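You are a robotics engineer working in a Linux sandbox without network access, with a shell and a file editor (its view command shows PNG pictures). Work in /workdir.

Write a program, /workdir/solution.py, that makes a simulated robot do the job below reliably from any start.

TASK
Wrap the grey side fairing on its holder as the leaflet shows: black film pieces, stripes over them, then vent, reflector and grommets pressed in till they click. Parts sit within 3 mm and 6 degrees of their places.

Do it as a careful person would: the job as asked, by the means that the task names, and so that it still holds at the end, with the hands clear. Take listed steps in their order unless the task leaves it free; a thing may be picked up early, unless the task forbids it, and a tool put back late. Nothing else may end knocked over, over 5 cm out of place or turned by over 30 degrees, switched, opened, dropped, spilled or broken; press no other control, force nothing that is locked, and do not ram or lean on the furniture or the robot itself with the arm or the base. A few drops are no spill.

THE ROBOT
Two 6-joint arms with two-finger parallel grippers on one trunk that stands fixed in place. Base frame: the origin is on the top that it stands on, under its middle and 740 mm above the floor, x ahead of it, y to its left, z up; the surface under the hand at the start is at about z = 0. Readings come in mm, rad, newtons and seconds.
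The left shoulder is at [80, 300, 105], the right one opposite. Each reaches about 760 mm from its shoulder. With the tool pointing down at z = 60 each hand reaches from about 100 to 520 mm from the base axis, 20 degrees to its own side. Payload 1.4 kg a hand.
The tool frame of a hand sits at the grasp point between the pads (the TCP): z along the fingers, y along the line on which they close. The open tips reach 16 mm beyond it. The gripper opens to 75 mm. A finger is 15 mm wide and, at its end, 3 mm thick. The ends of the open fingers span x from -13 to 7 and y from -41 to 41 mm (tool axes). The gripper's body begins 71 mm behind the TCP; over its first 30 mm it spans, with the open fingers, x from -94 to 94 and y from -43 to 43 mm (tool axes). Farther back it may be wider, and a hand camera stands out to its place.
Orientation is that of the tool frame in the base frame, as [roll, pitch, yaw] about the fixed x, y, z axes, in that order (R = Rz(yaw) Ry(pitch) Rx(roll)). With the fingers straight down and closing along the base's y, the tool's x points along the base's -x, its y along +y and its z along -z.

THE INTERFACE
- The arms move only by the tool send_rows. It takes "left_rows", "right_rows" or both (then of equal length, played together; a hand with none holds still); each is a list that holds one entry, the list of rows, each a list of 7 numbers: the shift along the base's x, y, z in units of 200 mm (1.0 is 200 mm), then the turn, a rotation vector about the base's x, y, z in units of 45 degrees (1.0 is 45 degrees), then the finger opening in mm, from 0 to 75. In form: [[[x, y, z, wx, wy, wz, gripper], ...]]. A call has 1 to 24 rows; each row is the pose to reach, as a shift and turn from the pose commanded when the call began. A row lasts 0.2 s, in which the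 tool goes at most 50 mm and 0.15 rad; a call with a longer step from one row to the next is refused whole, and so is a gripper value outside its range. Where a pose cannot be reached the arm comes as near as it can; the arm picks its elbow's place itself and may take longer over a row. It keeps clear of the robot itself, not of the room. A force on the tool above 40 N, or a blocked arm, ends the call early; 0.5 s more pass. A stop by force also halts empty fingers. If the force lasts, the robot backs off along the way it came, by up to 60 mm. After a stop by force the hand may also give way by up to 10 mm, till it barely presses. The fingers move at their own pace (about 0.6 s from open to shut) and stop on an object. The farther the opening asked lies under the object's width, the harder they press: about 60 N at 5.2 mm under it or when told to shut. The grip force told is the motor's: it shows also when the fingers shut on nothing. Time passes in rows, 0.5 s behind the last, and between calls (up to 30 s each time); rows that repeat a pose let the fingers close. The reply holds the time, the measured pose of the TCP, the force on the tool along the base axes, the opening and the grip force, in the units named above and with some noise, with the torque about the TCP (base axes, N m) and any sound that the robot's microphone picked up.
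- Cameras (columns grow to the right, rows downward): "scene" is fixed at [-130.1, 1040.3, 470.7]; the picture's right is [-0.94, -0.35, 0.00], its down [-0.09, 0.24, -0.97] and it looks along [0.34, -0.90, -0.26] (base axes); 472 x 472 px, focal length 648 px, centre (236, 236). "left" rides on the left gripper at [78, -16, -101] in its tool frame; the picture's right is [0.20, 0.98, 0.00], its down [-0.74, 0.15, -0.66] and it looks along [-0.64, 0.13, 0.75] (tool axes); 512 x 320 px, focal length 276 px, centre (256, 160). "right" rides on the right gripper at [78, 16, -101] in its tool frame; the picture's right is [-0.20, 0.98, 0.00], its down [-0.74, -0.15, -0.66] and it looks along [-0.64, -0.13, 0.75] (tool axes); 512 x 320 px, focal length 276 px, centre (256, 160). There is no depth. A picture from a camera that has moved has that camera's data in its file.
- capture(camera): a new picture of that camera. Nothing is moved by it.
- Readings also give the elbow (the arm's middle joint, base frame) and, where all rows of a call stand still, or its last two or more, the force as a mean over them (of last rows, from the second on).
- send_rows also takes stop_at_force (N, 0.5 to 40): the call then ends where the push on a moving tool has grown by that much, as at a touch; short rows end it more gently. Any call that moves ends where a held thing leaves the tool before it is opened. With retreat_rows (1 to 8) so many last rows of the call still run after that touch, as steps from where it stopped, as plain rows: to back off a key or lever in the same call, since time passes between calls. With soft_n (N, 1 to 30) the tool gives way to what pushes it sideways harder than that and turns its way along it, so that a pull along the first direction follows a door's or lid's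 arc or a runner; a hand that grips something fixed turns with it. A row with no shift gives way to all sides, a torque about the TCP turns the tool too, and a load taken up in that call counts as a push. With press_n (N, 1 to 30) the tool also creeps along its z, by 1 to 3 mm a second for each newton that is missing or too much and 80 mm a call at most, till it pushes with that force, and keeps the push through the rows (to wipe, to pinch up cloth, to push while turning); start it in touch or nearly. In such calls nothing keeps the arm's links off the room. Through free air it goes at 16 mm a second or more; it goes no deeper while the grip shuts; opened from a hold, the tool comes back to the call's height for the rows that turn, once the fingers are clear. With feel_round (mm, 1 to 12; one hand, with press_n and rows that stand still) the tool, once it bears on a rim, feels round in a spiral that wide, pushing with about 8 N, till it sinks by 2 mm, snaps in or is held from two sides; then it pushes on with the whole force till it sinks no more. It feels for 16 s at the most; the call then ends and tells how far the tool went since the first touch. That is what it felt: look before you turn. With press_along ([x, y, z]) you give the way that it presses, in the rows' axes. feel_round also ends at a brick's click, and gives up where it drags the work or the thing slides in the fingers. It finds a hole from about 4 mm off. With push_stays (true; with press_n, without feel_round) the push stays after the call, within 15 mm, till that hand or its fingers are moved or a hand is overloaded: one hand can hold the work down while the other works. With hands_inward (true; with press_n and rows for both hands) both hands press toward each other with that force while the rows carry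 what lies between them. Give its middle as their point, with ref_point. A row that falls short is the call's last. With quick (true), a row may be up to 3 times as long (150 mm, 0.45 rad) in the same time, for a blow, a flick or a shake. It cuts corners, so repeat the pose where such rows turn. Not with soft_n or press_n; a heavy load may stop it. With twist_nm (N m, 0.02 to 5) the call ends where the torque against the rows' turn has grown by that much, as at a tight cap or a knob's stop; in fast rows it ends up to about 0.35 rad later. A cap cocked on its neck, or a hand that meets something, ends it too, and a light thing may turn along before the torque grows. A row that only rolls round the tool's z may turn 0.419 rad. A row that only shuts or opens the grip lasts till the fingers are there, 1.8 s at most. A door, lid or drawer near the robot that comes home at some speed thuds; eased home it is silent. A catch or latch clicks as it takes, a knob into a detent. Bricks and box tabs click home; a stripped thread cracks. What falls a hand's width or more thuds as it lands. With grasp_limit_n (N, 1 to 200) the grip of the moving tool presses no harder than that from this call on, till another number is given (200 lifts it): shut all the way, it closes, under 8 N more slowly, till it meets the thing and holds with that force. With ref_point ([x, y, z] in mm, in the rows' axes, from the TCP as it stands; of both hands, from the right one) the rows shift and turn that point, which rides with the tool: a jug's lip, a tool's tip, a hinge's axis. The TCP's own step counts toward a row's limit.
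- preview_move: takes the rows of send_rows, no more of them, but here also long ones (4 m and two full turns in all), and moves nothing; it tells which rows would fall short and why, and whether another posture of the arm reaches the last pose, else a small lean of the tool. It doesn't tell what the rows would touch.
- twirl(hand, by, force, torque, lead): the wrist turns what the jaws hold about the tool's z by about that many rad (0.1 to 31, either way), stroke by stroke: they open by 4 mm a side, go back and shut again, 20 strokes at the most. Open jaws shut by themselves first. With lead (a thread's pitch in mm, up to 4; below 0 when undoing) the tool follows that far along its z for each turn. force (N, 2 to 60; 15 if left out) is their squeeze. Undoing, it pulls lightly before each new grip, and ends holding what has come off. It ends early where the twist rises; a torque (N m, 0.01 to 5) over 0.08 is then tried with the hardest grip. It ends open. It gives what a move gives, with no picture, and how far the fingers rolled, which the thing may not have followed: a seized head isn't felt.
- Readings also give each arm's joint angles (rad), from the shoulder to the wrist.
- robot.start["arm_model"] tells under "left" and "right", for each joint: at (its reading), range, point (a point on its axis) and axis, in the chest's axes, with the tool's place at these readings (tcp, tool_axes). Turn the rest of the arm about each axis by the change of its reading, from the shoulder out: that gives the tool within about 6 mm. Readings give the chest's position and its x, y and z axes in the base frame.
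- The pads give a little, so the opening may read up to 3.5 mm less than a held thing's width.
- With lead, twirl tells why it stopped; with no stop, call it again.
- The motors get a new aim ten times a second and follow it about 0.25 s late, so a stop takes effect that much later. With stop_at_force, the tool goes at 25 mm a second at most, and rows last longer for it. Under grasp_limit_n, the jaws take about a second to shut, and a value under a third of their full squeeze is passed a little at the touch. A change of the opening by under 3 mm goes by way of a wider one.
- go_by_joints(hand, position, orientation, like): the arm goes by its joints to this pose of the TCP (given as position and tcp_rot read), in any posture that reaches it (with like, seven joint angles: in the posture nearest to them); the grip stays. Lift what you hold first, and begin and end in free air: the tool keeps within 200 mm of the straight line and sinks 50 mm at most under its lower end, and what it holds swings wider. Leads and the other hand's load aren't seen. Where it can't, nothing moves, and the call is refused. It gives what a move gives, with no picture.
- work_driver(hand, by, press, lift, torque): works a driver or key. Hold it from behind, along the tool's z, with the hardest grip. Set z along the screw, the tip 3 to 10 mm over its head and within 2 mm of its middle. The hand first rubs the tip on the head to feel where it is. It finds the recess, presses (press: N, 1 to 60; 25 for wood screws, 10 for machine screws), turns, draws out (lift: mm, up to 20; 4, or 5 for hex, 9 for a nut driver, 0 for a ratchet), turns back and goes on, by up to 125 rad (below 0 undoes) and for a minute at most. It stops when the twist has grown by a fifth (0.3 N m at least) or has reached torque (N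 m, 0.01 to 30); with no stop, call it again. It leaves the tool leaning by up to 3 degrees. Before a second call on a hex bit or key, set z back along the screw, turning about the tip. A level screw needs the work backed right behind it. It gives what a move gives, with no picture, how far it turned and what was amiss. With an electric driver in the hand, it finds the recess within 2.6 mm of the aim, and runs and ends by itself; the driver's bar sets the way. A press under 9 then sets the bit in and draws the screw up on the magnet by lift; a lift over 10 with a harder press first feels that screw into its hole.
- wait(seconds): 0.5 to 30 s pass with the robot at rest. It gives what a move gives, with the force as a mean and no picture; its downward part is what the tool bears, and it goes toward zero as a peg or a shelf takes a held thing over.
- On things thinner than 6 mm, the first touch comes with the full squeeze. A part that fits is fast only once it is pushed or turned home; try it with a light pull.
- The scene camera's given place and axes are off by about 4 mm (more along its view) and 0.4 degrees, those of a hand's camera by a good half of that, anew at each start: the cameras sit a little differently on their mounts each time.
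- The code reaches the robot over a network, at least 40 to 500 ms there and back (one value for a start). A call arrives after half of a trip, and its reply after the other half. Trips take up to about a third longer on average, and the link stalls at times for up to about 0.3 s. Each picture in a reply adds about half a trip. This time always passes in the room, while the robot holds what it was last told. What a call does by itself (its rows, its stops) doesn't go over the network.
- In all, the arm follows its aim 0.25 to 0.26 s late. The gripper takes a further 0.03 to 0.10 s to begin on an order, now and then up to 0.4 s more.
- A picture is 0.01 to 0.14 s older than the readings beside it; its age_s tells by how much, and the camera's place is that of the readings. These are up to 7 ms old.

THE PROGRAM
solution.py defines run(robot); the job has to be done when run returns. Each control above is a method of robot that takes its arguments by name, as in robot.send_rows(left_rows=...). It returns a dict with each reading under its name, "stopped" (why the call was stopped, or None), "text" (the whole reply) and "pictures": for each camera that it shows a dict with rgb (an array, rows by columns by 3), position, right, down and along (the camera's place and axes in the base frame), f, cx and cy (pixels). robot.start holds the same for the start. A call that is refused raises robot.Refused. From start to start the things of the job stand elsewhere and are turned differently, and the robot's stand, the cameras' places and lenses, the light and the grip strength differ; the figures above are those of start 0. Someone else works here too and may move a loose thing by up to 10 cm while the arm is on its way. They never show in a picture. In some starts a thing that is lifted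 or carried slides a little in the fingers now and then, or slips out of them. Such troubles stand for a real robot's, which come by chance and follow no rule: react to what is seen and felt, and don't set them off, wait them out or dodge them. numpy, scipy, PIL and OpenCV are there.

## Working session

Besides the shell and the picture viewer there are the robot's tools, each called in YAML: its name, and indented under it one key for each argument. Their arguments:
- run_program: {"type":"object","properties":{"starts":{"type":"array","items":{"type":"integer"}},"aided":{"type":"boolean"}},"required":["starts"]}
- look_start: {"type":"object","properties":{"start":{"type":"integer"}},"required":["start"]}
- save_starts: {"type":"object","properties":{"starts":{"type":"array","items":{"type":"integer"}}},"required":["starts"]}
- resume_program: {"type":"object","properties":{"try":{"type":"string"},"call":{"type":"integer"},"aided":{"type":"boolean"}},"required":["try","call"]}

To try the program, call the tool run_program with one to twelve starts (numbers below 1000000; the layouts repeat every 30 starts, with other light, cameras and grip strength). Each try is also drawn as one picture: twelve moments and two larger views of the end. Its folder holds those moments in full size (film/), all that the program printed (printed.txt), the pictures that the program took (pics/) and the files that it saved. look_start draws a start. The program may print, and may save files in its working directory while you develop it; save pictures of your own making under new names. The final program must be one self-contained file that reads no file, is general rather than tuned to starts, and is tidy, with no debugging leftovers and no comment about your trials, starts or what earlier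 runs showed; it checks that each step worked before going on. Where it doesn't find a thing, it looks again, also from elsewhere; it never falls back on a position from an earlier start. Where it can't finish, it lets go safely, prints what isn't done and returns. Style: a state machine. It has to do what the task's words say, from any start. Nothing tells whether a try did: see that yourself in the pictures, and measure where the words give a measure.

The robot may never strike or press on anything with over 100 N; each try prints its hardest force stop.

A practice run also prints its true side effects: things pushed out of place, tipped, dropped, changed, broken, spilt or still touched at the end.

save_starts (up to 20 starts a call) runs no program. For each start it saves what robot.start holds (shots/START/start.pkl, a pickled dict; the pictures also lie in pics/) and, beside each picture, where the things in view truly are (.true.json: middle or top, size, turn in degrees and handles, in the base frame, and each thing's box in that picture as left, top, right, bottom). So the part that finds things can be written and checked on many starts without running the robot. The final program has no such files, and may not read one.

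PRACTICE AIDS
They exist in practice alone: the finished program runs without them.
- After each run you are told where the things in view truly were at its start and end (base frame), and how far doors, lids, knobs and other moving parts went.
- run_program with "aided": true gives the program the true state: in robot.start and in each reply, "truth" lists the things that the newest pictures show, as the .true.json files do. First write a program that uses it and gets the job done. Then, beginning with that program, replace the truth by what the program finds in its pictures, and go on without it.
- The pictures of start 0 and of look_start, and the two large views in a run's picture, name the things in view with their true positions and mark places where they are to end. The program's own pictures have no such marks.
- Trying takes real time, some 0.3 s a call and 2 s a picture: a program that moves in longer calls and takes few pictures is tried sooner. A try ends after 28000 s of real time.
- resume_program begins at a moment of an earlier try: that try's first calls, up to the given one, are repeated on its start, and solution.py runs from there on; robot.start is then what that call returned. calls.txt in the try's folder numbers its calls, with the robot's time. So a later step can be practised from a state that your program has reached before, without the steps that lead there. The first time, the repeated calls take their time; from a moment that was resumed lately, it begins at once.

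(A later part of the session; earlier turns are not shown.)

```bash
cd /workdir; cat src/a_head.py src/b_arm.py
```

```text
"""Wraps the grey side fairing: four black films, two stripes, then vent, reflector and grommets.

The job is a state machine (class Job, at the end). Everything is found with the hand cameras by
fitting shape models to edges in the pictures; the fits to the fairing also calibrate the arms.
Lengths are in mm, angles in rad, poses are 4 x 4 matrices in the base frame. A tool pose has
its origin between the fingertips.
"""
import functools
import itertools

import cv2
import numpy as np
from scipy.sparse.csgraph import dijkstra
from scipy.spatial.transform import Rotation

# ---------------------------------------------------------------------------------- geometry

X, Y, Z = np.eye(3)
deg = np.radians


def vec(*values):
    return np.array(values, float)


def norm(v):
    return np.linalg.norm(v, axis=-1)


def unit(v):
    return v / np.maximum(norm(v), 1e-9)[..., None]


def shift(p):
    p = np.asarray(p, float)
    pose = np.tile(np.eye(4), p.shape[:-1] + (1, 1))
    pose[..., :3, 3] = p
    return pose


def turn(axis, angle=1.0):
    """Pose(s) turned by angle about axis; without an angle, axis is a rotation vector."""
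    w = np.asarray(angle, float)[..., None] * axis
    pose = shift(np.zeros(w.shape))
    pose[..., :3, :3] = Rotation.from_rotvec(w.reshape(-1, 3)).as_matrix().reshape(w.shape + (3,))
    return pose


def frame(origin, x, z):
    """Pose(s) with this z axis and an x axis as near to x as can be."""
    origin, x, z = np.broadcast_arrays(origin, x, unit(z))
    y = unit(np.cross(z, x))
    pose = shift(origin)
    pose[..., :3, :3] = np.stack([np.cross(y, z), y, z], -1)
    return pose


def place(pose):
    return pose[..., :3, 3]


def rotvec(pose):
    r = pose[..., :3, :3]
    return Rotation.from_matrix(r.reshape(-1, 3, 3)).as_rotvec().reshape(r.shape[:-1])


def inv(pose):
    return np.linalg.inv(pose)


def apply(pose, points):
    """Points, given in the frame of the pose(s), in the frame outside it."""
    moved = points @ np.swapaxes(pose[..., :3, :3], -1, -2)
    return moved + (place(pose) if np.ndim(points) == 1 else place(pose)[..., None, :])


def nudge(step):
    """The small pose with this shift and rotation vector."""
    return shift(step[..., :3]) @ turn(step[..., 3:])


def step_of(pose):
    return np.concatenate([place(pose), rotvec(pose)], -1)


def spaced(a, b, spacing, least=1):
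    """Evenly spaced fractions of the way from a to b, without the start."""
    count = max(least, int(np.ceil(norm(np.subtract(b, a)) / spacing)))
    return np.arange(1, count + 1) / count


def between(a, b, fractions):
    """Poses on the straight way from pose a to pose b."""
    poses = turn(rotvec(b @ inv(a)), fractions) @ a
    poses[..., :3, 3] = place(a) + np.asarray(fractions)[..., None] * (place(b) - place(a))
    return poses


def line_through(poses):
    """Poses close together on the straight lines from the first pose through the others."""
    return np.concatenate([between(a, b, spaced(place(a), place(b), 6, 3)) for a, b in zip(poses, poses[1:])])


def grid(*axes):
    """All combinations of the values, as one flat array for each axis."""
    return [a.ravel() for a in np.meshgrid(*axes, indexing='ij')]


def corners(low, high):
    return np.array(list(itertools.product(*zip(low, high))), float)


def sides(polygon):
    return zip(polygon, np.roll(polygon, -1, 0))


class Solid:
    """A convex body, given by its planes (outward normal, offset)."""

    def __init__(self, planes):
        self.planes = np.asarray(planes, float)

    @classmethod
    def box(cls, low, high):
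        return cls(np.c_[np.vstack([np.eye(3), -np.eye(3)]), np.r_[high, np.negative(low)]])

    def at(self, pose):
        normals = self.planes[:, :3] @ pose[:3, :3].T
        return Solid(np.c_[normals, self.planes[:, 3] + normals @ place(pose)])

    def distance(self, points):
        return (points @ self.planes[:, :3].T - self.planes[:, 3]).max(-1)

    def hides(self, points, eye, slack=0.4):
        """Which points lie behind the body, seen from eye."""
        out = points @ self.planes[:, :3].T - self.planes[:, 3] + slack
        rate = (eye - points) @ self.planes[:, :3].T
        cross = -out / np.where(abs(rate) < 1e-9, 1e-9, rate)
        enter = np.where(rate < 0, cross, 0).max(-1)
        leave = np.where(rate >= 0, cross, 1).min(-1)
        return np.maximum(enter, 0) < np.minimum(leave, 1)


# --------------------------------------------------------------------------- shape of an arm

SIDE = {'left': 1, 'right': -1}
JOINT_AXES = (Z, Y, Y, Y, X, Z)
JOINT_LOW = vec(-2.58, -1.535, 0.40, -1.535, -1.535, -2.059)
JOINT_HIGH = vec(2.58, 2.059, 3.054, 1.535, 1.535, 2.059)
LINKS = np.array([(20, 0, 0), (0, 0, 264.03), (-60.03, 0, 245), (0, 0, 74.04), (0, 0, 0)], float)
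WRIST_TO_TIP = vec(44, 0, 182.28)
TIP_TO_TCP = shift([0, 0, -16])
LINK_MASSES = ((1, 1.4, (0, 0, 132)), (2, 1.0, (-30, 0, 122)), (3, 0.45, (0, 0, 37)),
               (4, 0.4, (0, 0, 0)), (5, 0.7, (15, 0, 70)))
# Balls (link, x, y, z, radius) that cover the arm behind the gripper.
ARM_BALLS = np.array([(1, 0, 0, 90, 48), (1, 0, 0, 150, 48), (1, 0, 0, 210, 52), (2, -15, 0, 0, 68),
                      (2, -60, 0, 50, 52), (2, -60, 0, 105, 44), (2, -60, 0, 155, 42),
                      (2, -60, 0, 200, 42), (3, 0, 0, 0, 50), (3, -62, 0, 66, 54),
                      (5, 0, 0, -5, 40), (5, 0, 0, 28, 38), (5, 0, 0, 60, 38)], float)
# Cuts through a finger of the shut gripper: z, then from where to where it reaches in x and in y.
FINGER = np.array([(0, -6, 5.6, 0.2, 3.1), (-21.3, -24, 5.7, 0.4, 5.4), (-51, -51, 6.3, 2.4, 16.7),
                   (-61, -66, 6, 2, 25), (-68, -90, 6, 0, 28), (-82, -93, 6, 0, 28)])
GRIPPER_BODY = ((-93, -44, -102), (5, 44, -80))


def shoulder(hand):
    return vec(60, 300 * SIDE[hand], 105)


def link_poses(hand, q):
    """Poses of the six links and, last, of the tool, for joint angles q[..., 6]."""
    poses = [shift(shoulder(hand)) @ turn(Z, q[..., 0])]
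    for joint in range(1, 6):
        poses.append(poses[-1] @ shift(LINKS[joint - 1]) @ turn(JOINT_AXES[joint], q[..., joint]))
    return poses + [poses[-1] @ shift(WRIST_TO_TIP)]


def joints_for(hand, tool):
    """Joint angles that put the tool at the pose(s); out of reach, the elbow is past its limit."""
    wrist = apply(tool, -WRIST_TO_TIP) - shoulder(hand)
    swing = np.arctan2(wrist[..., 1], wrist[..., 0])
    m = turn(Z, -swing) @ tool
    pitch = (np.arctan2(m[..., 0, 2], m[..., 2, 2]) + 1) % (2 * np.pi) - 1
    out = norm(wrist[..., :2]) - LINKS[0, 0] - LINKS[3, 2] * np.sin(pitch)
    up = wrist[..., 2] - LINKS[3, 2] * np.cos(pitch)
    upper, fore = norm(LINKS[1:3])
    bend = np.arccos(np.clip((out ** 2 + up ** 2 - upper ** 2 - fore ** 2) / (2 * upper * fore), -1, 1))
    lift = np.arctan2(out, up) - np.arctan2(fore * np.sin(bend), upper + fore * np.cos(bend))
    elbow = bend - np.arctan2(LINKS[2, 0], LINKS[2, 2])
    return np.stack([swing, lift, elbow, pitch - lift - elbow, np.arcsin(np.clip(-m[..., 1, 2], -1, 1)),
                     np.arctan2(m[..., 1, 0], m[..., 1, 1])], -1)


def joint_room(q):
    return np.minimum(q - JOINT_LOW, JOINT_HIGH - q).min(-1)


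def gravity_torques(hand, q):
    poses = link_poses(hand, q)
    torques = np.zeros(q.shape)
    for link, mass, centre in LINK_MASSES:
        centre = apply(poses[link], vec(*centre))
        for joint in range(1, link + 1):
            moment = np.cross(centre - place(poses[joint]), -9.81e-3 * mass * Z)
            torques[..., joint] += (moment * (poses[joint][..., :3, :3] @ JOINT_AXES[joint])).sum(-1)
    return torques


def finger_pieces(opening):
    """Convex pieces (their corners, tool frame) of both fingers, from the tips back."""
    pieces = []
    for sign in (1, -1):
        rings = [[(x, sign * (opening / 2 + y), z) for x in (x0, x1) for y in (y0, y1)]
                 for z, x0, x1, y0, y1 in FINGER]
        pieces += [np.array(a + b) for a, b in zip(rings, rings[1:])]
    return pieces


def gripper_balls(hand, opening):
    """Balls (x, y, z, radius; tool frame) on the gripper, with more room the farther from the tips."""
    balls = []
    for z in (0, -4, -9, -16, -25, -36, -48, -60, -68, -80):
        x0, x1, y0, y1 = (np.interp(-z, -FINGER[:, 0], column) for column in FINGER.T[1:])
        for x in np.linspace(x0, x1, 2 + int((x1 - x0) / 24)):
            balls += [(x, sign * (opening / 2 + y), z, -0.07 * z) for sign in (1, -1) for y in (y0, y1)]
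    balls += [(x, y, -92, 16) for x in (-86, -57, -29, 0) for y in (-36, 0, 36)]
    side = SIDE[hand]
    return np.array(balls + [(81, -16 * side, -122, 24), (45, -12 * side, -126, 14), (10, -6 * side, -128, 14)])
```

```bash
cd /workdir; cat src/c_see.py src/d_things.py
```

```text
# ---------------------------------------------------------------------------------- pictures

WIDTH, HEIGHT = 512, 320
WOOD = vec(1.22, 1.04, 0.74)
# What marks an edge: weights on the rise, from inside to outside, of brightness, warmth and redness.
DARK = [(3.3, 0, 0)] * 2
BRIGHT = [(-3.3, 0, 0)] * 2
CREASE = [(9, 0, 0), (-9, 0, 0)]
GREY = [(0, 3.5, 0)] * 2
WOODEN = [(0, -3.5, 0)] * 2
FINGER_EDGE = [(3.3, 0, 0), (0, 3.5, 0)]
RED = [(0, 0, -1.5)] * 2
TEAL = [(0, 0, 1.8)] * 2
ORANGE = [(0, -1.2, 0)] * 2


def sample(image, pixels):
    """The image at pixels[n, ..., 2]."""
    flat = (pixels.reshape(len(pixels), -1, 2) - 0.5).astype(np.float32)
    values = cv2.remap(image, flat[..., 0], flat[..., 1], cv2.INTER_LINEAR, borderMode=cv2.BORDER_REPLICATE)
    return values.reshape(pixels.shape[:-1] + image.shape[2:])


def fill(image, polygon, value=1):
    points = np.round((np.clip(polygon, -4000, 4000) - 0.5) * 8).astype(np.int32)
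    cv2.fillConvexPoly(image, cv2.convexHull(points), value, cv2.LINE_8, 3)


def wood_colour(rgb):
    """Colour of the bench in this picture, or None if too little of it shows."""
    pixels = cv2.blur(rgb, (3, 3))[::3, ::3].reshape(-1, 3) + 3.0
    warm, red = np.log(pixels[:, 0] / pixels[:, 2]), np.log(pixels[:, 0] / pixels[:, 1])
    wood = (warm > 0.34) & (warm < 0.75) & (red > 0.08) & (red < 0.36) & (pixels[:, 1] > 30)
    return np.median(pixels[wood], 0) if wood.mean() > 0.05 else None


class View:
    """A picture as brightness (the bench is 1), warmth and redness, with its camera's pose."""

    def __init__(self, rgb, wood, focal, camera):
        r, g, b = cv2.split((rgb * (WOOD / wood)).astype(np.float32))
        self.layers = np.dstack([(r + g + b) / 3, cv2.GaussianBlur(r - b, (0, 0), 0.6),
                                 cv2.GaussianBlur(r - g, (0, 0), 0.6)])
        self.focal, self.camera = focal, camera
        self.covered = np.zeros((HEIGHT, WIDTH), np.uint8)

    @property
    def eye(self):
        return place(self.camera)

    def depth(self, points):
        return (points - self.eye) @ self.camera[:3, 2]

    def project(self, points):
        p = (points - self.eye) @ self.camera[:3, :3]
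        return p[..., :2] / np.maximum(p[..., 2:], 1) * self.focal + (WIDTH / 2, HEIGHT / 2)

    def ray(self, pixels):
        flat = (pixels - vec(WIDTH / 2, HEIGHT / 2)) / self.focal
        return unit(flat @ self.camera[:3, :2].T + self.camera[:3, 2])

    def on_level(self, pixels, z):
        ray = self.ray(pixels)
        return self.eye + ray * (z - self.eye[2]) / np.minimum(ray[..., 2:], -1e-3)

    def shows(self, points, border=3):
        """Which points are in the picture and not behind the robot."""
        pixels = self.project(points)
        inside = ((pixels > border) & (pixels < (WIDTH - border, HEIGHT - border))).all(-1)
        column, row = np.moveaxis(np.where(inside[..., None], pixels, 0).astype(int), -1, 0)
        return inside & (self.depth(points) > 20) & (self.covered[row, column] == 0)

    def cover(self, pieces, grow):
        mask = np.zeros_like(self.covered)
        for piece in pieces:
            if self.depth(piece).max() > 10:
                fill(mask, self.project(piece))
        self.covered |= cv2.dilate(mask, np.ones((2 * grow + 1,) * 2, np.uint8))

    def colours(self, pixels=None):
        """Brightness, and warmth and redness relative to it, at the pixels or in the whole picture."""
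        smooth = cv2.GaussianBlur(self.layers, (0, 0), 0.8)
        light, warm, red = np.moveaxis(smooth if pixels is None else sample(smooth, pixels), -1, 0)
        return light, warm / (light + 0.1), red / (light + 0.1)


class Edges:
    """Points on a model's edges, each with its direction, the way out and the kind of its contrast."""

    def __init__(self, points, along, outward, kinds):
        self.points, self.along, self.outward = points, along, outward
        self.kinds = np.broadcast_to(kinds, (len(points), 2, 3))

    def __getitem__(self, chosen):
        return Edges(self.points[chosen], self.along[chosen], self.outward[chosen], self.kinds[chosen])

    def __len__(self):
        return len(self.points)

    @classmethod
    def join(cls, several):
        return cls(*(np.concatenate([getattr(e, name) for e in several])
                     for name in ('points', 'along', 'outward', 'kinds')))

    @classmethod
    def line(cls, a, b, kind, spacing, up=Z):
        """The edge from a to b of a face that lies on its left."""
        t = spaced(a, b, spacing, 2)[:-1, None]
        along = np.tile(unit(b - a), (len(t), 1))
        return cls(a + t * (b - a), along, unit(np.cross(along, up)), kind)

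    @classmethod
    def polygon(cls, points, kind, spacing, up=Z):
        return cls.join([cls.line(a, b, kind, spacing, up) for a, b in sides(points)])

    @classmethod
    def circle(cls, centre, radius, kind, count=12):
        outward = apply(turn(Z, np.arange(count) * 2 * np.pi / count), X)
        return cls(centre + radius * outward, np.cross(Z, outward), outward, kind)

    @classmethod
    def outline(cls, pieces, kinds, view, pose, spacing=2.5):
        """The silhouette of convex pieces at that pose, a point every few pixels."""
        flat = [view.project(apply(pose, piece)) for piece in pieces]
        hulls = [cv2.convexHull(u.astype(np.float32), returnPoints=False)[:, 0] for u in flat]
        eye = apply(inv(pose), view.eye)
        found = []
        for piece, u, hull, kind in zip(pieces, flat, hulls, kinds):
            following = np.roll(hull, -1)
            ends = np.r_[0, np.cumsum(norm(u[following] - u[hull]))]
            at = np.arange(spacing / 2, min(ends[-1], 3000), spacing)
            k = np.searchsorted(ends, at) - 1
            a, b = piece[hull[k]], piece[following[k]]
            points = a + ((at - ends[k]) / np.diff(ends)[k])[:, None] * (b - a)
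            found.append(cls(points, unit(b - a), unit(np.cross(b - a, points - eye)), kind))
        edges = cls.join(found)
        pixel = np.median(norm(edges.points - eye)) / view.focal
        probe = view.project(apply(pose, edges.points + 1.5 * pixel * edges.outward))
        free = np.ones(len(edges), bool)
        for u, hull in zip(flat, hulls):
            a, side = u[hull], u[np.roll(hull, -1)] - u[hull]
            off = probe[:, None] - a
            free &= (side[:, 0] * off[..., 1] - side[:, 1] * off[..., 0]).min(1) < 0
        return edges[free]

    def at(self, pose):
        r = pose[:3, :3].T
        return Edges(apply(pose, self.points), self.along @ r, self.outward @ r, self.kinds)

    def facing(self, eye):
        return (unit(eye - self.points) * self.outward).sum(-1)


def search_edges(view, edges, reach):
    """Looks across each edge for its contrast: the edge's normal in the picture, how many pixels
    out the contrast lies, and whether it was found."""
    pixels = view.project(edges.points)
    along = unit(view.project(edges.points + 0.5 * edges.along) - pixels)
    normal = along[:, ::-1] * (1, -1)
    normal *= np.sign(((view.project(edges.points + 0.5 * edges.outward) - pixels) * normal).sum(1))[:, None]
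    offsets = np.arange(-reach - 1.5, reach + 1.6, 0.5)
    spots = pixels[:, None] + offsets[:, None] * normal[:, None]
    profile = sample(view.layers, spots[:, :, None] + vec(-1, 0, 1)[:, None] * along[:, None, None]).mean(2)
    rise, offsets = profile[:, 4:] - profile[:, :-4], offsets[2:-2]
    score = np.einsum('nsc,nkc->nsk', rise, edges.kinds).max(-1)
    contrast = score / (0.5 * (profile[:, 4:, 0] + profile[:, :-4, 0]) + 0.15)
    peak = (score[:, 1:-1] >= score[:, :-2]) & (score[:, 1:-1] >= score[:, 2:])
    liking = np.minimum(contrast, 1.2 + 0.2 * contrast) * np.exp(-0.5 * (offsets / reach) ** 2)
    best = np.argmax(liking[:, 1:-1] * peak, 1) + 1
    rows = np.arange(len(best))
    before, here, after = (score[rows, best + k] for k in (-1, 0, 1))
    fine = 0.25 * (before - after) / np.minimum(before - 2 * here + after, -1e-6)
    return normal, offsets[best] + np.clip(fine, -0.5, 0.5), peak[rows, best - 1] & (contrast[rows, best] > 0.35)


class Fit:
    """Fits a model's pose to the edges in some views.

    edges_in(view, pose) gives the edges, in the model's frame, that the view should show. spread is
    how far the pose may stray from the first guess (shift and turn, model axes), and reaches are
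    the search widths in pixels, one for each round.
    """

    def __init__(self, views, edges_in, pose, spread, reaches):
        guess, prior = pose, np.diag(1 / np.square(spread))
        self.pose, self.seen, self.found, self.info = pose, 0, 0, np.zeros((6, 6))
        for reach in reaches:
            rows = [self._measure(view, edges_in(view, self.pose), reach) for view in views]
            slopes, misses, found = (np.concatenate(column) for column in zip(*rows))
            strayed, step = step_of(inv(guess) @ self.pose), np.zeros(6)
            for scale in (reach / 2, reach / 3, reach / 5, reach / 5):
                weights = found / (1 + ((misses - slopes @ step) / scale) ** 2) / max(0.6, reach / 3) ** 2
                self.info = (slopes.T * weights) @ slopes
                step = np.linalg.solve(self.info + prior, slopes.T @ (weights * misses) - prior @ strayed)
            self.pose = self.pose @ nudge(step)
            self.seen, self.found = len(found), int((found & (abs(misses - slopes @ step) < 1)).sum())
        self.share = self.found / max(self.seen, 1)

    def _measure(self, view, edges, reach):
        edges = edges[view.shows(apply(self.pose, edges.points))]
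        if not len(edges):
            return np.zeros((0, 6)), np.zeros(0), np.zeros(0, bool)
        placed = edges.at(self.pose)
        normal, misses, found = search_edges(view, placed, reach)
        pixels = view.project(placed.points)
        slope = np.stack([((view.project(placed.points + 0.1 * axis) - pixels) * normal).sum(1) / 0.1
                          for axis in self.pose[:3, :3].T], 1)
        return np.c_[slope, np.cross(edges.points, slope)], misses, found


def match_plan(view, z, low, high, evidence, pattern, headings, cell=4.0):
    """Finds a pattern on the level z within an area: its best pose and how well it matches.

    evidence(light, warm, red) rates the picture's colours; pattern holds (polygon, weight) pairs,
    each drawn over the ones before it.
    """
    x, y = np.meshgrid(np.arange(low[0], high[0], cell), np.arange(low[1], high[1], cell))
    points = np.dstack([x, y, np.full(x.shape, z)])
    plan = (evidence(*view.colours(view.project(points))) * view.shows(points)).astype(np.float32)
    half = int(max(norm(polygon[:, :2]).max() for polygon, _ in pattern) / cell) + 1
    best = (None, -np.inf)
    for heading in headings:
        kernel = np.zeros((2 * half + 1,) * 2, np.float32)
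        for polygon, weight in pattern:
            fill(kernel, apply(turn(Z, heading), polygon)[:, :2] / cell + half + 0.5, weight)
        score = cv2.filter2D(plan, -1, kernel / abs(kernel).sum(), borderType=cv2.BORDER_CONSTANT)
        spot = np.unravel_index(score.argmax(), score.shape)
        if score[spot] > best[1]:
            best = shift(points[spot] * (1, 1, 0)) @ turn(Z, heading), score[spot]
    return best


# ---------------------------------------------------------------------- shapes of the things

# The fairing's frame: x from nose to tail, y away from the robot, z up from the bench.
TOP = np.array([(-58.6, -13.9, 42), (43.2, -13.9, 42), (43.2, 19.8, 42), (-58.6, 19.8, 42)])
RIM = np.array([(-136.2, 9.4, 25.0), (-95.9, -38.0, 33.8), (-86.4, -49.3, 30.0), (39.6, -57.1, 27.3),
                (74.8, -39.0, 33.5), (105.5, -23.2, 25.2), (95.2, 42.8, 28.0), (77.1, 45.2, 32.9),
                (-40.5, 61.1, 27.2), (-85.9, 36.5, 36.0)])
FOOT = RIM[[0, 2, 3, 5, 6, 8]] * (1, 1, 0) + (0, 0, 13)
FACETS = {'near': np.vstack([TOP[0], RIM[1:5], TOP[1]]), 'tail': np.vstack([TOP[1], RIM[4:8], TOP[2]]),
          'far': np.vstack([TOP[2], RIM[7:], TOP[3]]), 'nose': np.vstack([TOP[3], RIM[9], RIM[:2], TOP[0]])}
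SLOT = np.array([(-50.4, -3.2, 42), (7.5, -7.2, 42), (7.5, 12.7, 42), (-50.4, 8.7, 42)])
REFLECTOR_HOLE = vec(27.35, 2.77, 42)
LUG_HOLES = np.array([(29.4, 68.3, 24.1), (122.05, 10.5, 24.1), (-52.4, -68.0, 24.1)])
TRAY = np.array([(-1, -1, 0), (1, -1, 0), (1, 1, 0), (-1, 1, 0)]) * (148, 94, 0) + (0, 0, 20)


def plane_through(polygon):
    normal = unit(np.cross(polygon, np.roll(polygon, -1, 0)).sum(0))
    return np.r_[normal, normal @ polygon.mean(0)]


def wall(a, b):
    normal = unit(np.cross(b - a, Z))
    return np.r_[normal, normal @ a]


def inset(polygon, margin):
    walls = np.array([wall(a, b) for a, b in sides(polygon)])
    return np.array([np.r_[np.linalg.solve([u[:2], v[:2]], [u[3] - margin, v[3] - margin]), 0]
                     for u, v in zip(np.roll(walls, 1, 0), walls)])


FAIRING = Solid([plane_through(face) for face in (TOP, *FACETS.values())] + [wall(a, b) for a, b in sides(FOOT)])


class Film:
    """A film piece. Its frame lies in its middle, with x pointing away from the tab.

    target is its place on the fairing, on_liner its place on its hand's liner block, and held is
    the x to which the fingertips reach on its tab.
    """

    def __init__(self, name, hand, facet, lane, kind=DARK, stripe=None):
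        self.name, self.hand, self.facet, self.kind = name, hand, facet, kind
        plane = plane_through(FACETS[facet])
        self.target = frame(FACETS[facet].mean(0), SIDE[hand] * X, plane[:3])
        if stripe is None:
            outline = inset(apply(inv(self.target), FACETS[facet]) * (1, 1, 0), 1.5)
            middle = (outline.min(0) + outline.max(0)) / 2
            self.outline, self.target = outline - middle, self.target @ shift(middle)
        else:
            x, y, length, slant = stripe
            self.target[:3, 3] = x, y, (plane[3] - plane[:2] @ (x, y)) / plane[2]
            self.outline = np.array([(u * (length - abs(slant)) / 2 + v * slant / 2, 6 * v, 0)
                                     for u, v in ((-1, -1), (1, -1), (1, 1), (-1, 1))])
        self.length = np.ptp(self.outline[:, 0])
        self.on_liner = shift([self.length / 2 - 108, lane, 70.5])
        self.held = 16 - self.length / 2
        self.wide = stripe is None

    def span(self, x):
        """From where to where in y the film reaches at x."""
        ys = [a[1] + (b[1] - a[1]) * (x - a[0]) / (b[0] - a[0]) for a, b in sides(self.outline)
              if (a[0] - x) * (b[0] - x) < 0]
        return min(ys), max(ys)

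    def hold(self, edge):
        """Where the tab is pinched: in its middle, or near its edge (+1 or -1 in y) if it is wide."""
        low, high = self.span(self.held - 4)
        return vec(self.held, (low + high) / 2 + edge * max((high - low) / 2 - 13.5, 0), 0)

    def spots(self, spacing, margin):
        """Points all over the film, row after row from the tab on."""
        ends = vec(margin - self.length / 2), vec(self.length / 2 - margin)
        points = []
        for k, x in enumerate(ends[0] + np.r_[0, spaced(*ends, spacing)] * (ends[1] - ends[0])):
            low, high = self.span(x)
            half = max((high - low) / 2 - margin, 0)
            ys = (low + high) / 2 + (np.linspace(-half, half, 1 + int(np.ceil(2 * half / spacing))) if half > 3 else 0)
            points += [(x, y, 0) for y in np.atleast_1d(ys)[::(-1) ** k]]
        return np.array(points)


FILMS = [Film('long film', 'right', 'near', 74.2),
         Film('tapered film', 'left', 'far', -74.2),
         Film('pointed film', 'left', 'nose', 8.2),
         Film('short film', 'right', 'tail', -5.9),
         Film('red stripe', 'left', 'far', 84.5, RED, (-5.1, 33.0, 80, -10)),
         Film('teal stripe', 'right', 'near', -84.4, TEAL, (-10.6, -27.15, 102, 10))]

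# A liner block's frame: x from the edge with the tabs to the back, z up from the bench.
LINER = np.array([(-1, -1, 0), (1, -1, 0), (1, 1, 0), (-1, 1, 0)]) * (82.3, 102.5, 0) + (0, 0, 70)
```

```bash
cd /workdir; cat src/e_robot.py
```

```text
# --------------------------------------------------------------------------------- the robot

SHUT, AJAR, WIDE = 0, 8, 75
# Solids that only stand for things that may be there.
VAGUE = ('unknown', 'clutter')
DEAD_BAND = deg(0.2)
STIFFNESS = vec(80, 80, 80, 10, 10, 10)
# How far an arm's errors may go: joint zeros, joint sag per N m, and shift and tilt of base and camera.
ERROR_SPREAD = np.r_[deg([1.5, 2, 3, 3, 3, 4]), deg([0.001, 0.3, 0.4, 1, 1.5, 1]),
                     6, 6, 4, deg([0.6, 0.8, 0.001]), 0.01, 0.01, 0.01, deg([0.25] * 3)]


class Trouble(Exception):
    """A step did not work."""


def camera_pose(picture):
    return frame(vec(*picture['position']), vec(*picture['right']), vec(*picture['along']))


def first_that(costs, works, limit=600):
    """Index of the cheapest candidate for which works(indices) is true, or None."""
    order = np.argsort(costs)[:limit]
    order = order[np.isfinite(costs[order])]
    for begin in range(0, len(order), 24):
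        batch = order[begin:begin + 24]
        good = works(batch)
        if good.any():
            return batch[good.argmax()]
    return None


def shortest_way(stops, free):
    """Some of the stops, from the first to the second, such that free(a, b) holds for each leg; or None."""
    costs = norm(stops[:, None] - stops) ** 2
    checked = functools.lru_cache(None)(lambda a, b: free(stops[a], stops[b]))
    for _ in range(150):
        following = dijkstra(costs, indices=1, return_predecessors=True)[1]
        if following[0] < 0:
            break
        chain = [0]
        while chain[-1] != 1:
            chain.append(following[chain[-1]])
        blocked = [(a, b) for a, b in zip(chain, chain[1:]) if not checked(a, b)]
        for a, b in blocked:
            costs[a, b] = costs[b, a] = np.inf
        if not blocked:
            way = [0]
            while way[-1] != 1:
                way.append(next(b for b in chain[::-1] if checked(way[-1], b)))
            return stops[way]
    return None


class Arm:
    """One arm. Joint angles q are always the motors' readings; tool poses are the true ones."""

    def __init__(self, robot, hand, bench):
        self.robot, self.hand, self.bench = robot, hand, bench
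        self.errors = np.zeros(len(ERROR_SPREAD))
        self.other = None
        self.load = np.zeros((0, 4))
        self.take_in(robot.start)
        self.aim, self.grip = self.tcp, self.opening
        picture = robot.start['pictures'][hand]
        self.told_mount = self.mount = TIP_TO_TCP @ inv(self.tcp) @ camera_pose(picture)
        self.focal, self.wood = picture['f'], WOOD * np.median(picture['rgb'])
        self.random = np.random.default_rng(0)

    def take_in(self, reply):
        self.reply = reply
        self.tcp = shift(reply[self.hand + '_position'])
        self.tcp[:3, :3] = Rotation.from_euler('xyz', reply[self.hand + '_tcp_rot']).as_matrix()
        self.q = joints_for(self.hand, self.tcp @ inv(TIP_TO_TCP))
        self.opening = reply[self.hand + '_opening']
        self.force = vec(*reply[self.hand + '_ft_force'])

    # Where the arm truly is.

    def _bend(self, q, errors):
        return errors[..., :6] + errors[..., 6:12] * gravity_torques(self.hand, q)

    def _base(self, errors):
        foot = shift(shoulder(self.hand) * (1, 1, 0))
        return foot @ nudge(errors[..., 12:18]) @ inv(foot)

    def links(self, q, errors=None):
        errors = self.errors if errors is None else errors
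        base = self._base(errors)
        return [base @ link for link in link_poses(self.hand, q + self._bend(q, errors))]

    def camera(self, q, errors=None):
        errors = self.errors if errors is None else errors
        return self.links(q, errors)[-1] @ nudge(errors[..., 18:]) @ self.mount

    @property
    def tool(self):
        return self.links(self.q)[-1]

    def solve(self, tool):
        q = bent = joints_for(self.hand, inv(self._base(self.errors)) @ tool)
        for _ in range(3):
            q = bent - self._bend(q, self.errors)
        return q

    # What is in the way.

    def balls(self, q, opening):
        """Centres and radii of balls that cover the arm, the gripper and what it holds."""
        links = self.links(q)
        hand = np.vstack([gripper_balls(self.hand, opening), self.load])
        centres = [apply(links[int(link)], centre)[..., None, :]
                   for link, centre in zip(ARM_BALLS[:, 0], ARM_BALLS[:, 1:4])]
        return np.concatenate(centres + [apply(links[-1], hand[:, :3])], -2), np.r_[ARM_BALLS[:, 4], hand[:, 3]]

    def room(self, q, opening=None, touching=(), alone=False):
        """How far the arm stays from everything but the named things, for each row of q."""
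        centres, radii = self.balls(q, self.grip if opening is None else opening)
        room = (self.bench.distance(centres, touching) - radii).min(-1)
        wrist = slice(len(ARM_BALLS) - 4, None)
        trunk = np.concatenate([centres[:, :3], np.tile(shoulder(self.hand) - 25 * Z, (len(q), 1, 1))], 1)
        own = norm(centres[:, wrist, None] - trunk[:, None]).min(-1) - radii[wrist] - 55
        room = np.minimum(room, own.min(-1))
        if not alone:
            room = np.minimum(room, self.gap(centres, radii, *self.other.balls(self.other.q, self.other.opening)))
        return np.where(joint_room(q) > 0.012, room, -np.inf)

    @staticmethod
    def gap(centres, radii, others, other_radii):
        squares = (centres ** 2).sum(-1)[..., None] + (others ** 2).sum(-1) - 2 * centres @ others.T
        return (np.sqrt(np.maximum(squares, 0)) - radii[:, None] - other_radii).min((-1, -2)) - 10

    def choose(self, tools, costs, margin, opening=None, touching=()):
        """The cheapest of these tool poses that is in reach and free, or None."""
        q = self.solve(tools)
        slack = joint_room(q)
        costs = np.where(slack > 0.04, costs + np.maximum(0.2 - slack, 0) * 5, np.inf)
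        best = first_that(costs, lambda i: self.room(q[i], opening, touching) > margin)
        return None if best is None else tools[best]

    def route(self, goal, opening):
        """Joint angles along a free way to the goal."""
        def leg(a, b):
            return a + spaced(a, b, 0.06)[:, None] * (b - a)

        def free(a, b):
            q = leg(a, b)
            from_ends = np.minimum(norm(q - self.q), norm(q - goal))
            return (self.room(q, opening) > np.minimum(least + 40 * from_ends, 12)).all()

        ends = self.room(np.array([self.q, goal]), opening)
        least = min(ends[np.isfinite(ends)], default=0) - 1
        if free(self.q, goal):
            return leg(self.q, goal)
        stops = self.q + self.random.uniform(-0.3, 1.3, (900, 1)).clip(0, 1) * (goal - self.q)
        stops += self.random.normal(0, 1, stops.shape) * self.random.uniform(0.04, 0.55, (len(stops), 1))
        way = shortest_way(np.vstack([self.q, goal, stops[self.room(stops, opening) > 14]]), free)
        if way is None:
            raise Trouble(f'the {self.hand} arm finds no free way')
        return np.vstack([leg(a, b) for a, b in zip(way, way[1:])])

    # Moving.

    def _rows(self, tcps, grips):
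        return [[[*map(float, (place(tcp) - place(self.aim)) / 200),
                  *map(float, rotvec(tcp @ inv(self.aim)) / deg(45)), float(np.clip(grip, 0, 75))]
                 for tcp, grip in zip(tcps, grips)]]

    def send(self, tcps, grips, **options):
        """Plays TCP poses as the motors count them; tells whether all of them were played."""
        for begin in range(0, len(tcps), 24):
            part, part_grips = tcps[begin:begin + 24], grips[begin:begin + 24]
            reply = self.robot.send_rows(**{self.hand + '_rows': self._rows(part, part_grips)}, **options)
            self.take_in(reply)
            self.other.take_in(reply)
            self.aim, self.grip = part[-1], part_grips[-1]
            if reply['stopped'] or 'out of reach' in reply['text']:
                self.aim = self.tcp
                return False
        return True

    def play(self, path, grip=None, in_air=True, **options):
        """Goes through these joint angles, a row for each, leading each joint by its dead band."""
        if joint_room(path).min() < 0:
            raise Trouble(f'a pose is out of reach of the {self.hand} arm')
        lead, previous = self._lead()
        rows = []
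        for q in path:
            lead, previous = np.clip(lead + 3 * (q - previous), -DEAD_BAND, DEAD_BAND), q
            rows.append(q + lead)
        tcps = link_poses(self.hand, np.array(rows))[-1] @ TIP_TO_TCP
        done = self.send(tcps, [self.grip if grip is None else grip] * len(tcps), **options)
        if done and in_air:
            reached = link_poses(self.hand, self.q + lead)[-1] @ TIP_TO_TCP
            self.aim = between(self.aim, reached, 0.5 if norm(place(reached) - place(self.aim)) < 6 else 1.0)
        return done

    def _lead(self):
        """How far the command leads the joints now, and where it means them to be."""
        command = joints_for(self.hand, self.aim @ inv(TIP_TO_TCP))
        lead = np.clip(command - self.q, -DEAD_BAND, DEAD_BAND)
        return lead, command - lead

    def follow(self, path, pace=40, rest=0, **options):
        """Goes through these joint angles at pace mm a row, and rests for some rows."""
        path = np.vstack([self._lead()[1], path])
        tcps = link_poses(self.hand, path)[-1] @ TIP_TO_TCP
        steps = np.maximum(norm(np.diff(place(tcps), axis=0)) / pace,
                           norm(rotvec(tcps[1:] @ inv(tcps[:-1]))) / min(0.12, pace / 200))
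        clock = np.r_[0, np.cumsum(steps + 1e-6)]
        ticks = np.r_[spaced([0], clock[-1:], 1), np.ones(rest)] * clock[-1]
        return self.play(np.stack([np.interp(ticks, clock, angles) for angles in path.T], 1), **options)

    def glide(self, *tools, **options):
        """Goes in straight lines through the tool poses."""
        return self.follow(self.solve(line_through([self.tool, *tools])), **options)

    def travel(self, tool, grip=None, **options):
        """Goes to the tool pose by a free way."""
        widest = max(self.opening, self.grip if grip is None else grip)
        if not self.follow(self.route(self.solve(tool), widest), grip=grip, **options):
            raise Trouble(f'the {self.hand} arm was stopped on its way')

    def settle(self, tool, within, tries=4):
        """Corrects the tool's place until it is that near to the pose."""
        for _ in range(tries):
            if norm(place(self.tool) - place(tool)) < within:
                break
            self.glide(tool, pace=5, rest=2)

    def set_grip(self, grip, **options):
        self.send(np.array([self.aim] * 2), [grip] * 2, **options)

    # Looking.

    def view_of(self, picture):
        rgb = picture['rgb'].astype(np.float32)
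        wood = wood_colour(rgb)
        self.wood = self.wood if wood is None else wood
        q = joints_for(self.hand, camera_pose(picture) @ inv(self.told_mount))
        view = View(rgb, self.wood, self.focal, self.camera(q))
        view.q, view.tool, view.opening = q, self.links(q)[-1], self.opening
        view.cover([apply(view.tool, p) for p in finger_pieces(self.opening) + [corners(*GRIPPER_BODY)]], 5)
        other = self.other
        view.cover([apply(other.tool, p) for p in finger_pieces(other.opening)], 5)
        centres, radii = other.balls(other.q, other.opening)
        ball = unit(corners(-np.ones(3), np.ones(3)))
        ball = 1.1 * np.vstack([ball, np.eye(3), -np.eye(3)])
        view.cover([c + r * ball for c, r in zip(centres, radii) if r > 10], 2)
        return view

    def snap(self):
        return self.view_of(self.robot.capture(camera=self.hand)['pictures'][self.hand])

    def hides(self, points, eyes):
        """Which points this arm hides from each of the eyes."""
        centres, radii = self.balls(self.q, self.opening)
        sight = (eyes[:, None] - points)[:, :, None]
        off = centres - points[:, None]
        along = np.clip((off * sight).sum(-1) / (sight ** 2).sum(-1), 0, 1)
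        return (norm(off - along[..., None] * sight) < radii + 4).any(-1)

    def viewpoint(self, points, distance, toward, grip, wrist=(0, 0), stiffness=0.3):
        """A free tool pose from which the camera, looking about toward, sees the points best."""
        target = points.mean(0)
        away, around = (a[7:] for a in grid(deg([0, 10, 20, 32, 45]), deg(np.arange(0, 360, 45))))
        axes = frame(np.zeros(3), vec(0.3, 0.9, 0.1), toward) @ turn(Z, around) @ turn(X, away)
        eyes = target - distance * axes[:, :3, 2]
        hidden = self.bench.hides(points, eyes[:, None], VAGUE) | self.other.hides(points, eyes)
        which, roll, scale, row = grid(np.flatnonzero(hidden.mean(1) < 0.5), deg(np.arange(0, 360, 15)),
                                       (1, 0.87, 0.75, 1.2), (65, 110))
        ray = frame(np.zeros(3), X, np.c_[0 * row, row - HEIGHT / 2, 0 * row + self.focal])
        eyes = target + scale[:, None] * (eyes[which] - target)
        cameras = shift(eyes) @ axes[which] @ turn(Z, roll) @ inv(ray)
        blank = View(np.zeros((1, 1, 3)), WOOD, self.focal, self.mount)
        blank.cover(finger_pieces(grip) + [corners(*GRIPPER_BODY)], 10)
        tools = cameras @ inv(self.mount)
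        missed = (hidden[which] | ~blank.shows(apply(inv(tools), points), 20)).mean(1)
        q = joints_for(self.hand, tools)
        costs = (8 * missed + away[which] / deg(20) + 6 * abs(scale - 1)
                 + stiffness * (2 * abs(q[:, 4] - wrist[0]) + abs(q[:, 5] - wrist[1])))
        return self.choose(tools, np.where(missed < 0.5, costs, np.inf), 12, grip)

    def look_at(self, points, distance, toward, grip=WIDE, **options):
        """Goes to such a viewpoint and takes a picture; None if there is none."""
        tool = self.viewpoint(points, distance, toward, grip, **options)
        if tool is None:
            return None
        self.travel(tool, grip, rest=2)
        return self.snap()

    # Pressing.

    def give(self, q, force):
        """How far the command must lie beyond the joint angles for the fingertips to exert the force."""
        links = self.links(q)
        levers = [np.cross(link[..., :3, :3] @ axis, place(links[-1]) - place(link))
                  for link, axis in zip(links, JOINT_AXES)]
        return np.stack(levers, -1).swapaxes(-1, -2) @ force / 1000 / STIFFNESS

    def pecks(self, tools, normal, force):
        """For each tool pose on a surface, the joint angles above it, in touch, and pressing."""
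        above, touching = (self.solve(shift(height * normal) @ tools) for height in (8, 2))
        return above, touching, touching + self.give(touching, -force * normal)

    def lag(self):
        """How far the fingertips are held back from where the command would bring them."""
        return place(self.links(self._lead()[1])[-1]) - place(self.tool)


class Bench:
    """What stands on the bench, as far as it is known."""

    def __init__(self):
        self.solids = {'bench': Solid([(0, 0, 1, 0)]), 'pole': Solid.box((-200, -60, 0), (55, 60, 900)),
                       'unknown': Solid([(0, 0, 1, 125)]), 'clutter': Solid([(0, 0, 1, 24)]),
                       'back': Solid([(-0.92, 0, 0.39, -480)])}

    def distance(self, points, but=()):
        return np.min([solid.distance(points) for name, solid in self.solids.items() if name not in but], 0)

    def hides(self, points, eye, but=()):
        return np.any([solid.hides(points, eye) for name, solid in self.solids.items() if name not in but], 0)

    def set_fairing(self, pose):
        """Enters the fairing and the fixtures round its holder."""
        for name, solid in (('fairing', FAIRING), ('holder', Solid.box((-148, -94, 0), (148, 94, 20))),
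                            ('back', Solid([(0, -0.87, 0.5, -220)])),
                            ('rack', Solid.box((458, -75, 0), (600, 210, 20))),
                            ('panels', Solid.box((472, -5, 0), (600, 155, 125))),
                            ('rolls', Solid.box((250, 300, 0), (700, 500, 450)))):
            self.solids[name] = solid.at(pose)

    def set_block(self, hand, pose):
        self.solids[hand + ' block'] = Solid.box((-84, -105, 0), (84, 105, 71)).at(pose)


class Calibration:
    """Finds the errors of both arms, and where the fairing is, from all fits to the fairing."""

    def __init__(self, arms):
        self.arms, self.sightings, self.fairing = arms, {arm: [] for arm in arms}, None

    def add(self, arm, view, fit):
        noise = np.diag(np.r_[[0.6] * 3, [deg(0.2)] * 3] ** 2)
        trust = np.linalg.cholesky(np.linalg.inv(np.linalg.inv(fit.info + 1e-4 * np.eye(6)) + noise)).T
        self.sightings[arm].append((view.q, inv(fit.pose) @ view.camera, trust))
        if self.fairing is None:
            self.fairing = frame(place(fit.pose) * (1, 1, 0), fit.pose[:3, 0], Z)
        for _ in range(3):
            self._improve()

    def _improve(self):
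        size = len(ERROR_SPREAD)
        spread = np.r_[ERROR_SPREAD, ERROR_SPREAD, 100, 100, 0.5]
        state = np.r_[self.arms[0].errors, self.arms[1].errors, 0, 0, 0] / spread
        normal, pull = np.eye(len(state)), -state
        for k, arm in enumerate(self.arms):
            if not self.sightings[arm]:
                continue
            q, seen, trust = map(np.array, zip(*self.sightings[arm]))
            own = np.r_[k * size + np.arange(size), -3, -2, -1]
            trials = (state[own] + 1e-4 * np.eye(size + 4, size + 3, -1))[:, None] * spread[own]
            fairing = self.fairing @ self._slide(trials[..., size:])
            misses = step_of(seen @ inv(arm.camera(q, trials[..., :size])) @ fairing)
            misses = np.einsum('nij,tnj->tni', trust, misses)
            misses = (misses / np.sqrt(1 + norm(misses[0]) / 8)[:, None]).reshape(len(trials), -1)
            slopes = (misses[1:] - misses[0]) / 1e-4
            normal[np.ix_(own, own)] += slopes @ slopes.T
            pull[own] -= slopes @ misses[0]
        state = (state + np.linalg.solve(normal, pull)) * spread
        self.arms[0].errors, self.arms[1].errors = state[:size], state[size:-3]
        self.fairing = self.fairing @ self._slide(state[-3:])

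    @staticmethod
    def _slide(step):
        return shift(step * (1, 1, 0)) @ turn(Z, step[..., 2])
```

```bash
cd /workdir; cat src/f_find.py src/g_cell.py
```

```text
# ---------------------------------------------------------------------------- finding things

FREE = vec(30, 30, 30, 0.15, 0.15, 0.15)
NEARLY_KNOWN = vec(3, 3, 2, 0.015, 0.015, 0.015)


def step_up(value, level, width):
    return np.clip((value - level) / width + 0.5, 0, 1)


def whiteness(light, warm, red):
    return 2 * step_up(light, 0.75, 0.3) * step_up(-np.hypot(warm, red), -0.22, 0.12) - 1


def finger_edges(view, pose):
    pieces = finger_pieces(view.opening)
    edges = Edges.outline(pieces, [FINGER_EDGE] * len(pieces), view, pose)
    return edges[edges.points[:, 2] > -50]


def fairing_edges(view, pose, done):
    """The edges that the fairing shows when the things in done are on it."""
    eye = apply(inv(pose), view.eye)
    rim, foot = Edges.polygon(RIM, GREY, 4), Edges.polygon(FOOT, GREY, 4)
    several = [rim[rim.facing(eye) < 0], foot[foot.facing(eye) > 0.1]]
    wrapped = {film.facet for film in FILMS if film.name in done}
    for name, facet in FACETS.items():
        if name not in wrapped:
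            several.append(Edges.line(facet[-1], facet[0], CREASE, 4))
            if not wrapped:
                several.append(Edges.line(facet[0], facet[1], CREASE, 4))
    for film in FILMS[:4]:
        if film.name in done:
            edges = Edges.polygon(film.outline, DARK, 4).at(done[film.name])
            several.append(edges[edges.points[:, 2] > 41])
    openings = [Edges.circle(hole, 5.4, WOODEN) for k, hole in enumerate(LUG_HOLES) if f'grommet {k + 1}' not in done]
    if 'vent' not in done:
        openings += [Edges.polygon(SLOT, DARK, 3), Edges.circle(REFLECTOR_HOLE, 3.3, DARK)]
    edges = Edges.join(several + [e[e.facing(eye) > -0.1] for e in openings])
    return edges[~FAIRING.hides(edges.points, eye)]


def fit_fairing(view, guess, done, spread=FREE, reaches=(10, 7, 5, 3, 2, 2)):
    """The fairing's pose in the view, or None."""
    fit = Fit([view], lambda v, pose: fairing_edges(v, pose, done), guess, spread, reaches)
    return fit if fit.found >= 45 and fit.share > 0.62 else None


def spot_fairing(view, low, high):
    """Looks for the grey fairing on its wooden holder in this area."""
    pose, score = match_plan(view, 28, low, high, lambda light, warm, red: 1 - 2 * step_up(warm, 0.22, 0.15),
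                             [(TRAY * 1.1, -0.6), (FOOT, 1)], deg(np.arange(-120, -59, 5)))
    return fit_fairing(view, pose, (), reaches=(16, 12, 10, 7, 5, 3, 2, 2)) if score > 0.3 else None


def fit_block(view, guess, films, spread=FREE, reaches=(10, 7, 5, 3, 2, 2)):
    """The pose of a liner block that bears these films, or None."""
    border = Edges.polygon(LINER, BRIGHT, 4)
    several = []
    for film in films:
        low, high = film.span(-83 - film.on_liner[0, 3]) + film.on_liner[1, 3]
        border = border[(border.points[:, 0] > -80) | (abs(border.points[:, 1] - (low + high) / 2) > (high - low) / 2 + 3)]
        edges = Edges.polygon(film.outline, film.kind, 3).at(film.on_liner)
        several.append(edges[edges.points[:, 0] > -80])
    edges = Edges.join([border] + several)
    fit = Fit([view], lambda v, pose: edges, guess, spread, reaches)
    return fit if fit.found >= 50 and fit.share > 0.7 else None


def spot_block(view, films, low, high):
    """Looks for a liner block that bears these films in this area."""
    pattern = [(LINER * 1.22, -0.7), (LINER, 1)] + [(apply(f.on_liner, f.outline), -1) for f in films]
    pose, score = match_plan(view, 70, low, high, whiteness, pattern, deg(np.arange(-60, 61, 4)))
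    return fit_block(view, pose, films, reaches=(14, 10, 7, 5, 3, 2, 2)) if score > 0.3 else None


def fit_film(view, film, guess, flat_from, reaches=(12, 9, 6, 4, 3, 2)):
    """The pose of a film that lies flat on its facet from x = flat_from on, or None."""
    edges = Edges.polygon(film.outline, film.kind, 2)
    edges = edges[edges.points[:, 0] > flat_from]
    fit = Fit([view], lambda v, pose: edges, guess, (8, 6, 0.01, 1e-4, 1e-4, 0.08), reaches)
    return fit if fit.found >= 15 and fit.share > 0.5 else None


# ------------------------------------------------------------------------- the bench as a whole

class Cell:
    """The robot at its bench, and what it knows of the things there."""

    def __init__(self, robot):
        self.bench = Bench()
        self.arms = {hand: Arm(robot, hand, self.bench) for hand in SIDE}
        left, right = self.arms.values()
        left.other, right.other = right, left
        self.calibration = Calibration([left, right])
        self.blocks = {}
        self.done = {}

    @property
    def fairing(self):
        return self.calibration.fairing

    def park(self, arm):
        side = SIDE[arm.hand]
        x, y, z = grid([330, 290], [380, 440], [210, 250])
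        tools = frame(np.c_[x, side * y, z], -X, vec(0.55, 0.15 * side, -0.82))
        tool = arm.choose(tools, np.arange(len(tools), dtype=float), 15)
        if tool is None:
            raise Trouble(f'the {arm.hand} arm finds no place to wait')
        if norm(place(tool) - place(arm.tool)) > 10:
            arm.travel(tool)

    def sight_fairing(self, arm, view, search=False):
        """Fits the fairing in the view and calibrates with it; gives the fit or None."""
        fit = None if self.fairing is None else fit_fairing(view, self.fairing, self.done)
        if fit is None and search:
            fit = spot_fairing(view, (100, -420), (520, 320))
        if fit is not None:
            self.calibration.add(arm, view, fit)
            self.bench.set_fairing(self.fairing)
        return fit

    def find_fairing(self, arm):
        for y in (-50, -190, 90, -50):
            guess = shift([300, y, 0]) @ turn(Z, deg(-90)) if self.fairing is None else self.fairing
            view = arm.look_at(apply(guess, RIM + 2 * Z), 390, vec(0.45, -0.3 * SIDE[arm.hand] + y / 1000, -0.85),
                               AJAR)
            if view is not None and self.sight_fairing(arm, view, search=True):
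                return
        raise Trouble('the fairing is not to be seen')

    def calibrate(self, arm):
        """Finds the camera's true mount from the fingers, and the arm's errors from views of the fairing."""
        side = SIDE[arm.hand]
        views = [arm.view_of(arm.robot.start['pictures'][arm.hand])]
        views[0].opening = arm.robot.start[arm.hand + '_opening']
        self.find_fairing(arm)
        for toward, wrist in (((0.5, -0.3, -0.8), (0, 0)), ((0.1, -0.5, -0.85), (-0.4, 0.8)),
                              ((0.6, -0.1, -0.8), (0.6, -0.2)), ((0.7, -0.55, -0.5), (0, -1.2)),
                              ((0.2, -0.8, -0.55), (-0.6, 1.5)), ((0.5, -0.6, -0.6), (-0.7, -0.4)),
                              ((0.3, -0.2, -0.9), (0.3, 0.6)), ((0.6, -0.4, -0.7), (0.3, -0.7))):
            view = arm.look_at(apply(self.fairing, RIM + 2 * Z), 280, vec(*toward) * (1, side, 1), AJAR,
                               wrist=side * vec(*wrist), stiffness=1.5)
            if view is not None and self.sight_fairing(arm, view, search=True):
                views.append(view)
        if len(views) < 5:
            raise Trouble(f'the {arm.hand} camera sees the fairing too badly')
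        for view in views:
            view.camera = arm.told_mount
            view.covered[:] = 0
        fit = Fit(views, finger_edges, np.eye(4), (2, 2, 2, 1e-4, 1e-4, 1e-4), (9, 6, 4, 2, 2))
        arm.mount = inv(fit.pose) @ arm.told_mount

    def films_on(self, hand):
        return [film for film in FILMS if film.hand == hand and film.name not in self.done]

    def set_block(self, hand, pose):
        self.blocks[hand] = pose
        self.bench.set_block(hand, pose)

    def find_block(self, arm):
        side = SIDE[arm.hand]
        around = self.blocks.get(arm.hand, shift(place(self.fairing) + (115, 320 * side, 0)))
        for aside, toward in (((0, 0, 0), (0.5, 0, -0.85)), ((-70, -60 * side, 0), (0.3, -0.2 * side, -0.9)),
                              ((0, 90 * side, 0), (0.6, 0.1 * side, -0.8))):
            view = arm.look_at(apply(around, LINER + 3 * Z) + aside, 300, vec(*toward))
            fit = view and spot_block(view, self.films_on(arm.hand), place(around) - 220, place(around) + 220)
            if fit:
                middle = apply(fit.pose, 70 * Z)
                self.set_block(arm.hand, frame(middle * (1, 1, 0), fit.pose[:3, 0], Z))
                return
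        raise Trouble(f'the {arm.hand} liner block is not to be seen')

    def survey(self):
        for arm in self.arms.values():
            up = shift(75 * Z) @ arm.tool
            outward = unit(np.cross(Z, place(up) - shoulder(arm.hand)))
            arm.glide(frame(place(up), up[:3, 0], apply(turn(outward, deg(-20)), -Z)))
        self.park(self.arms['right'])
        for arm in self.arms.values():
            self.calibrate(arm)
            self.park(arm)
        for arm in self.arms.values():
            self.find_block(arm)
            self.park(arm)
        del self.bench.solids['unknown']
```

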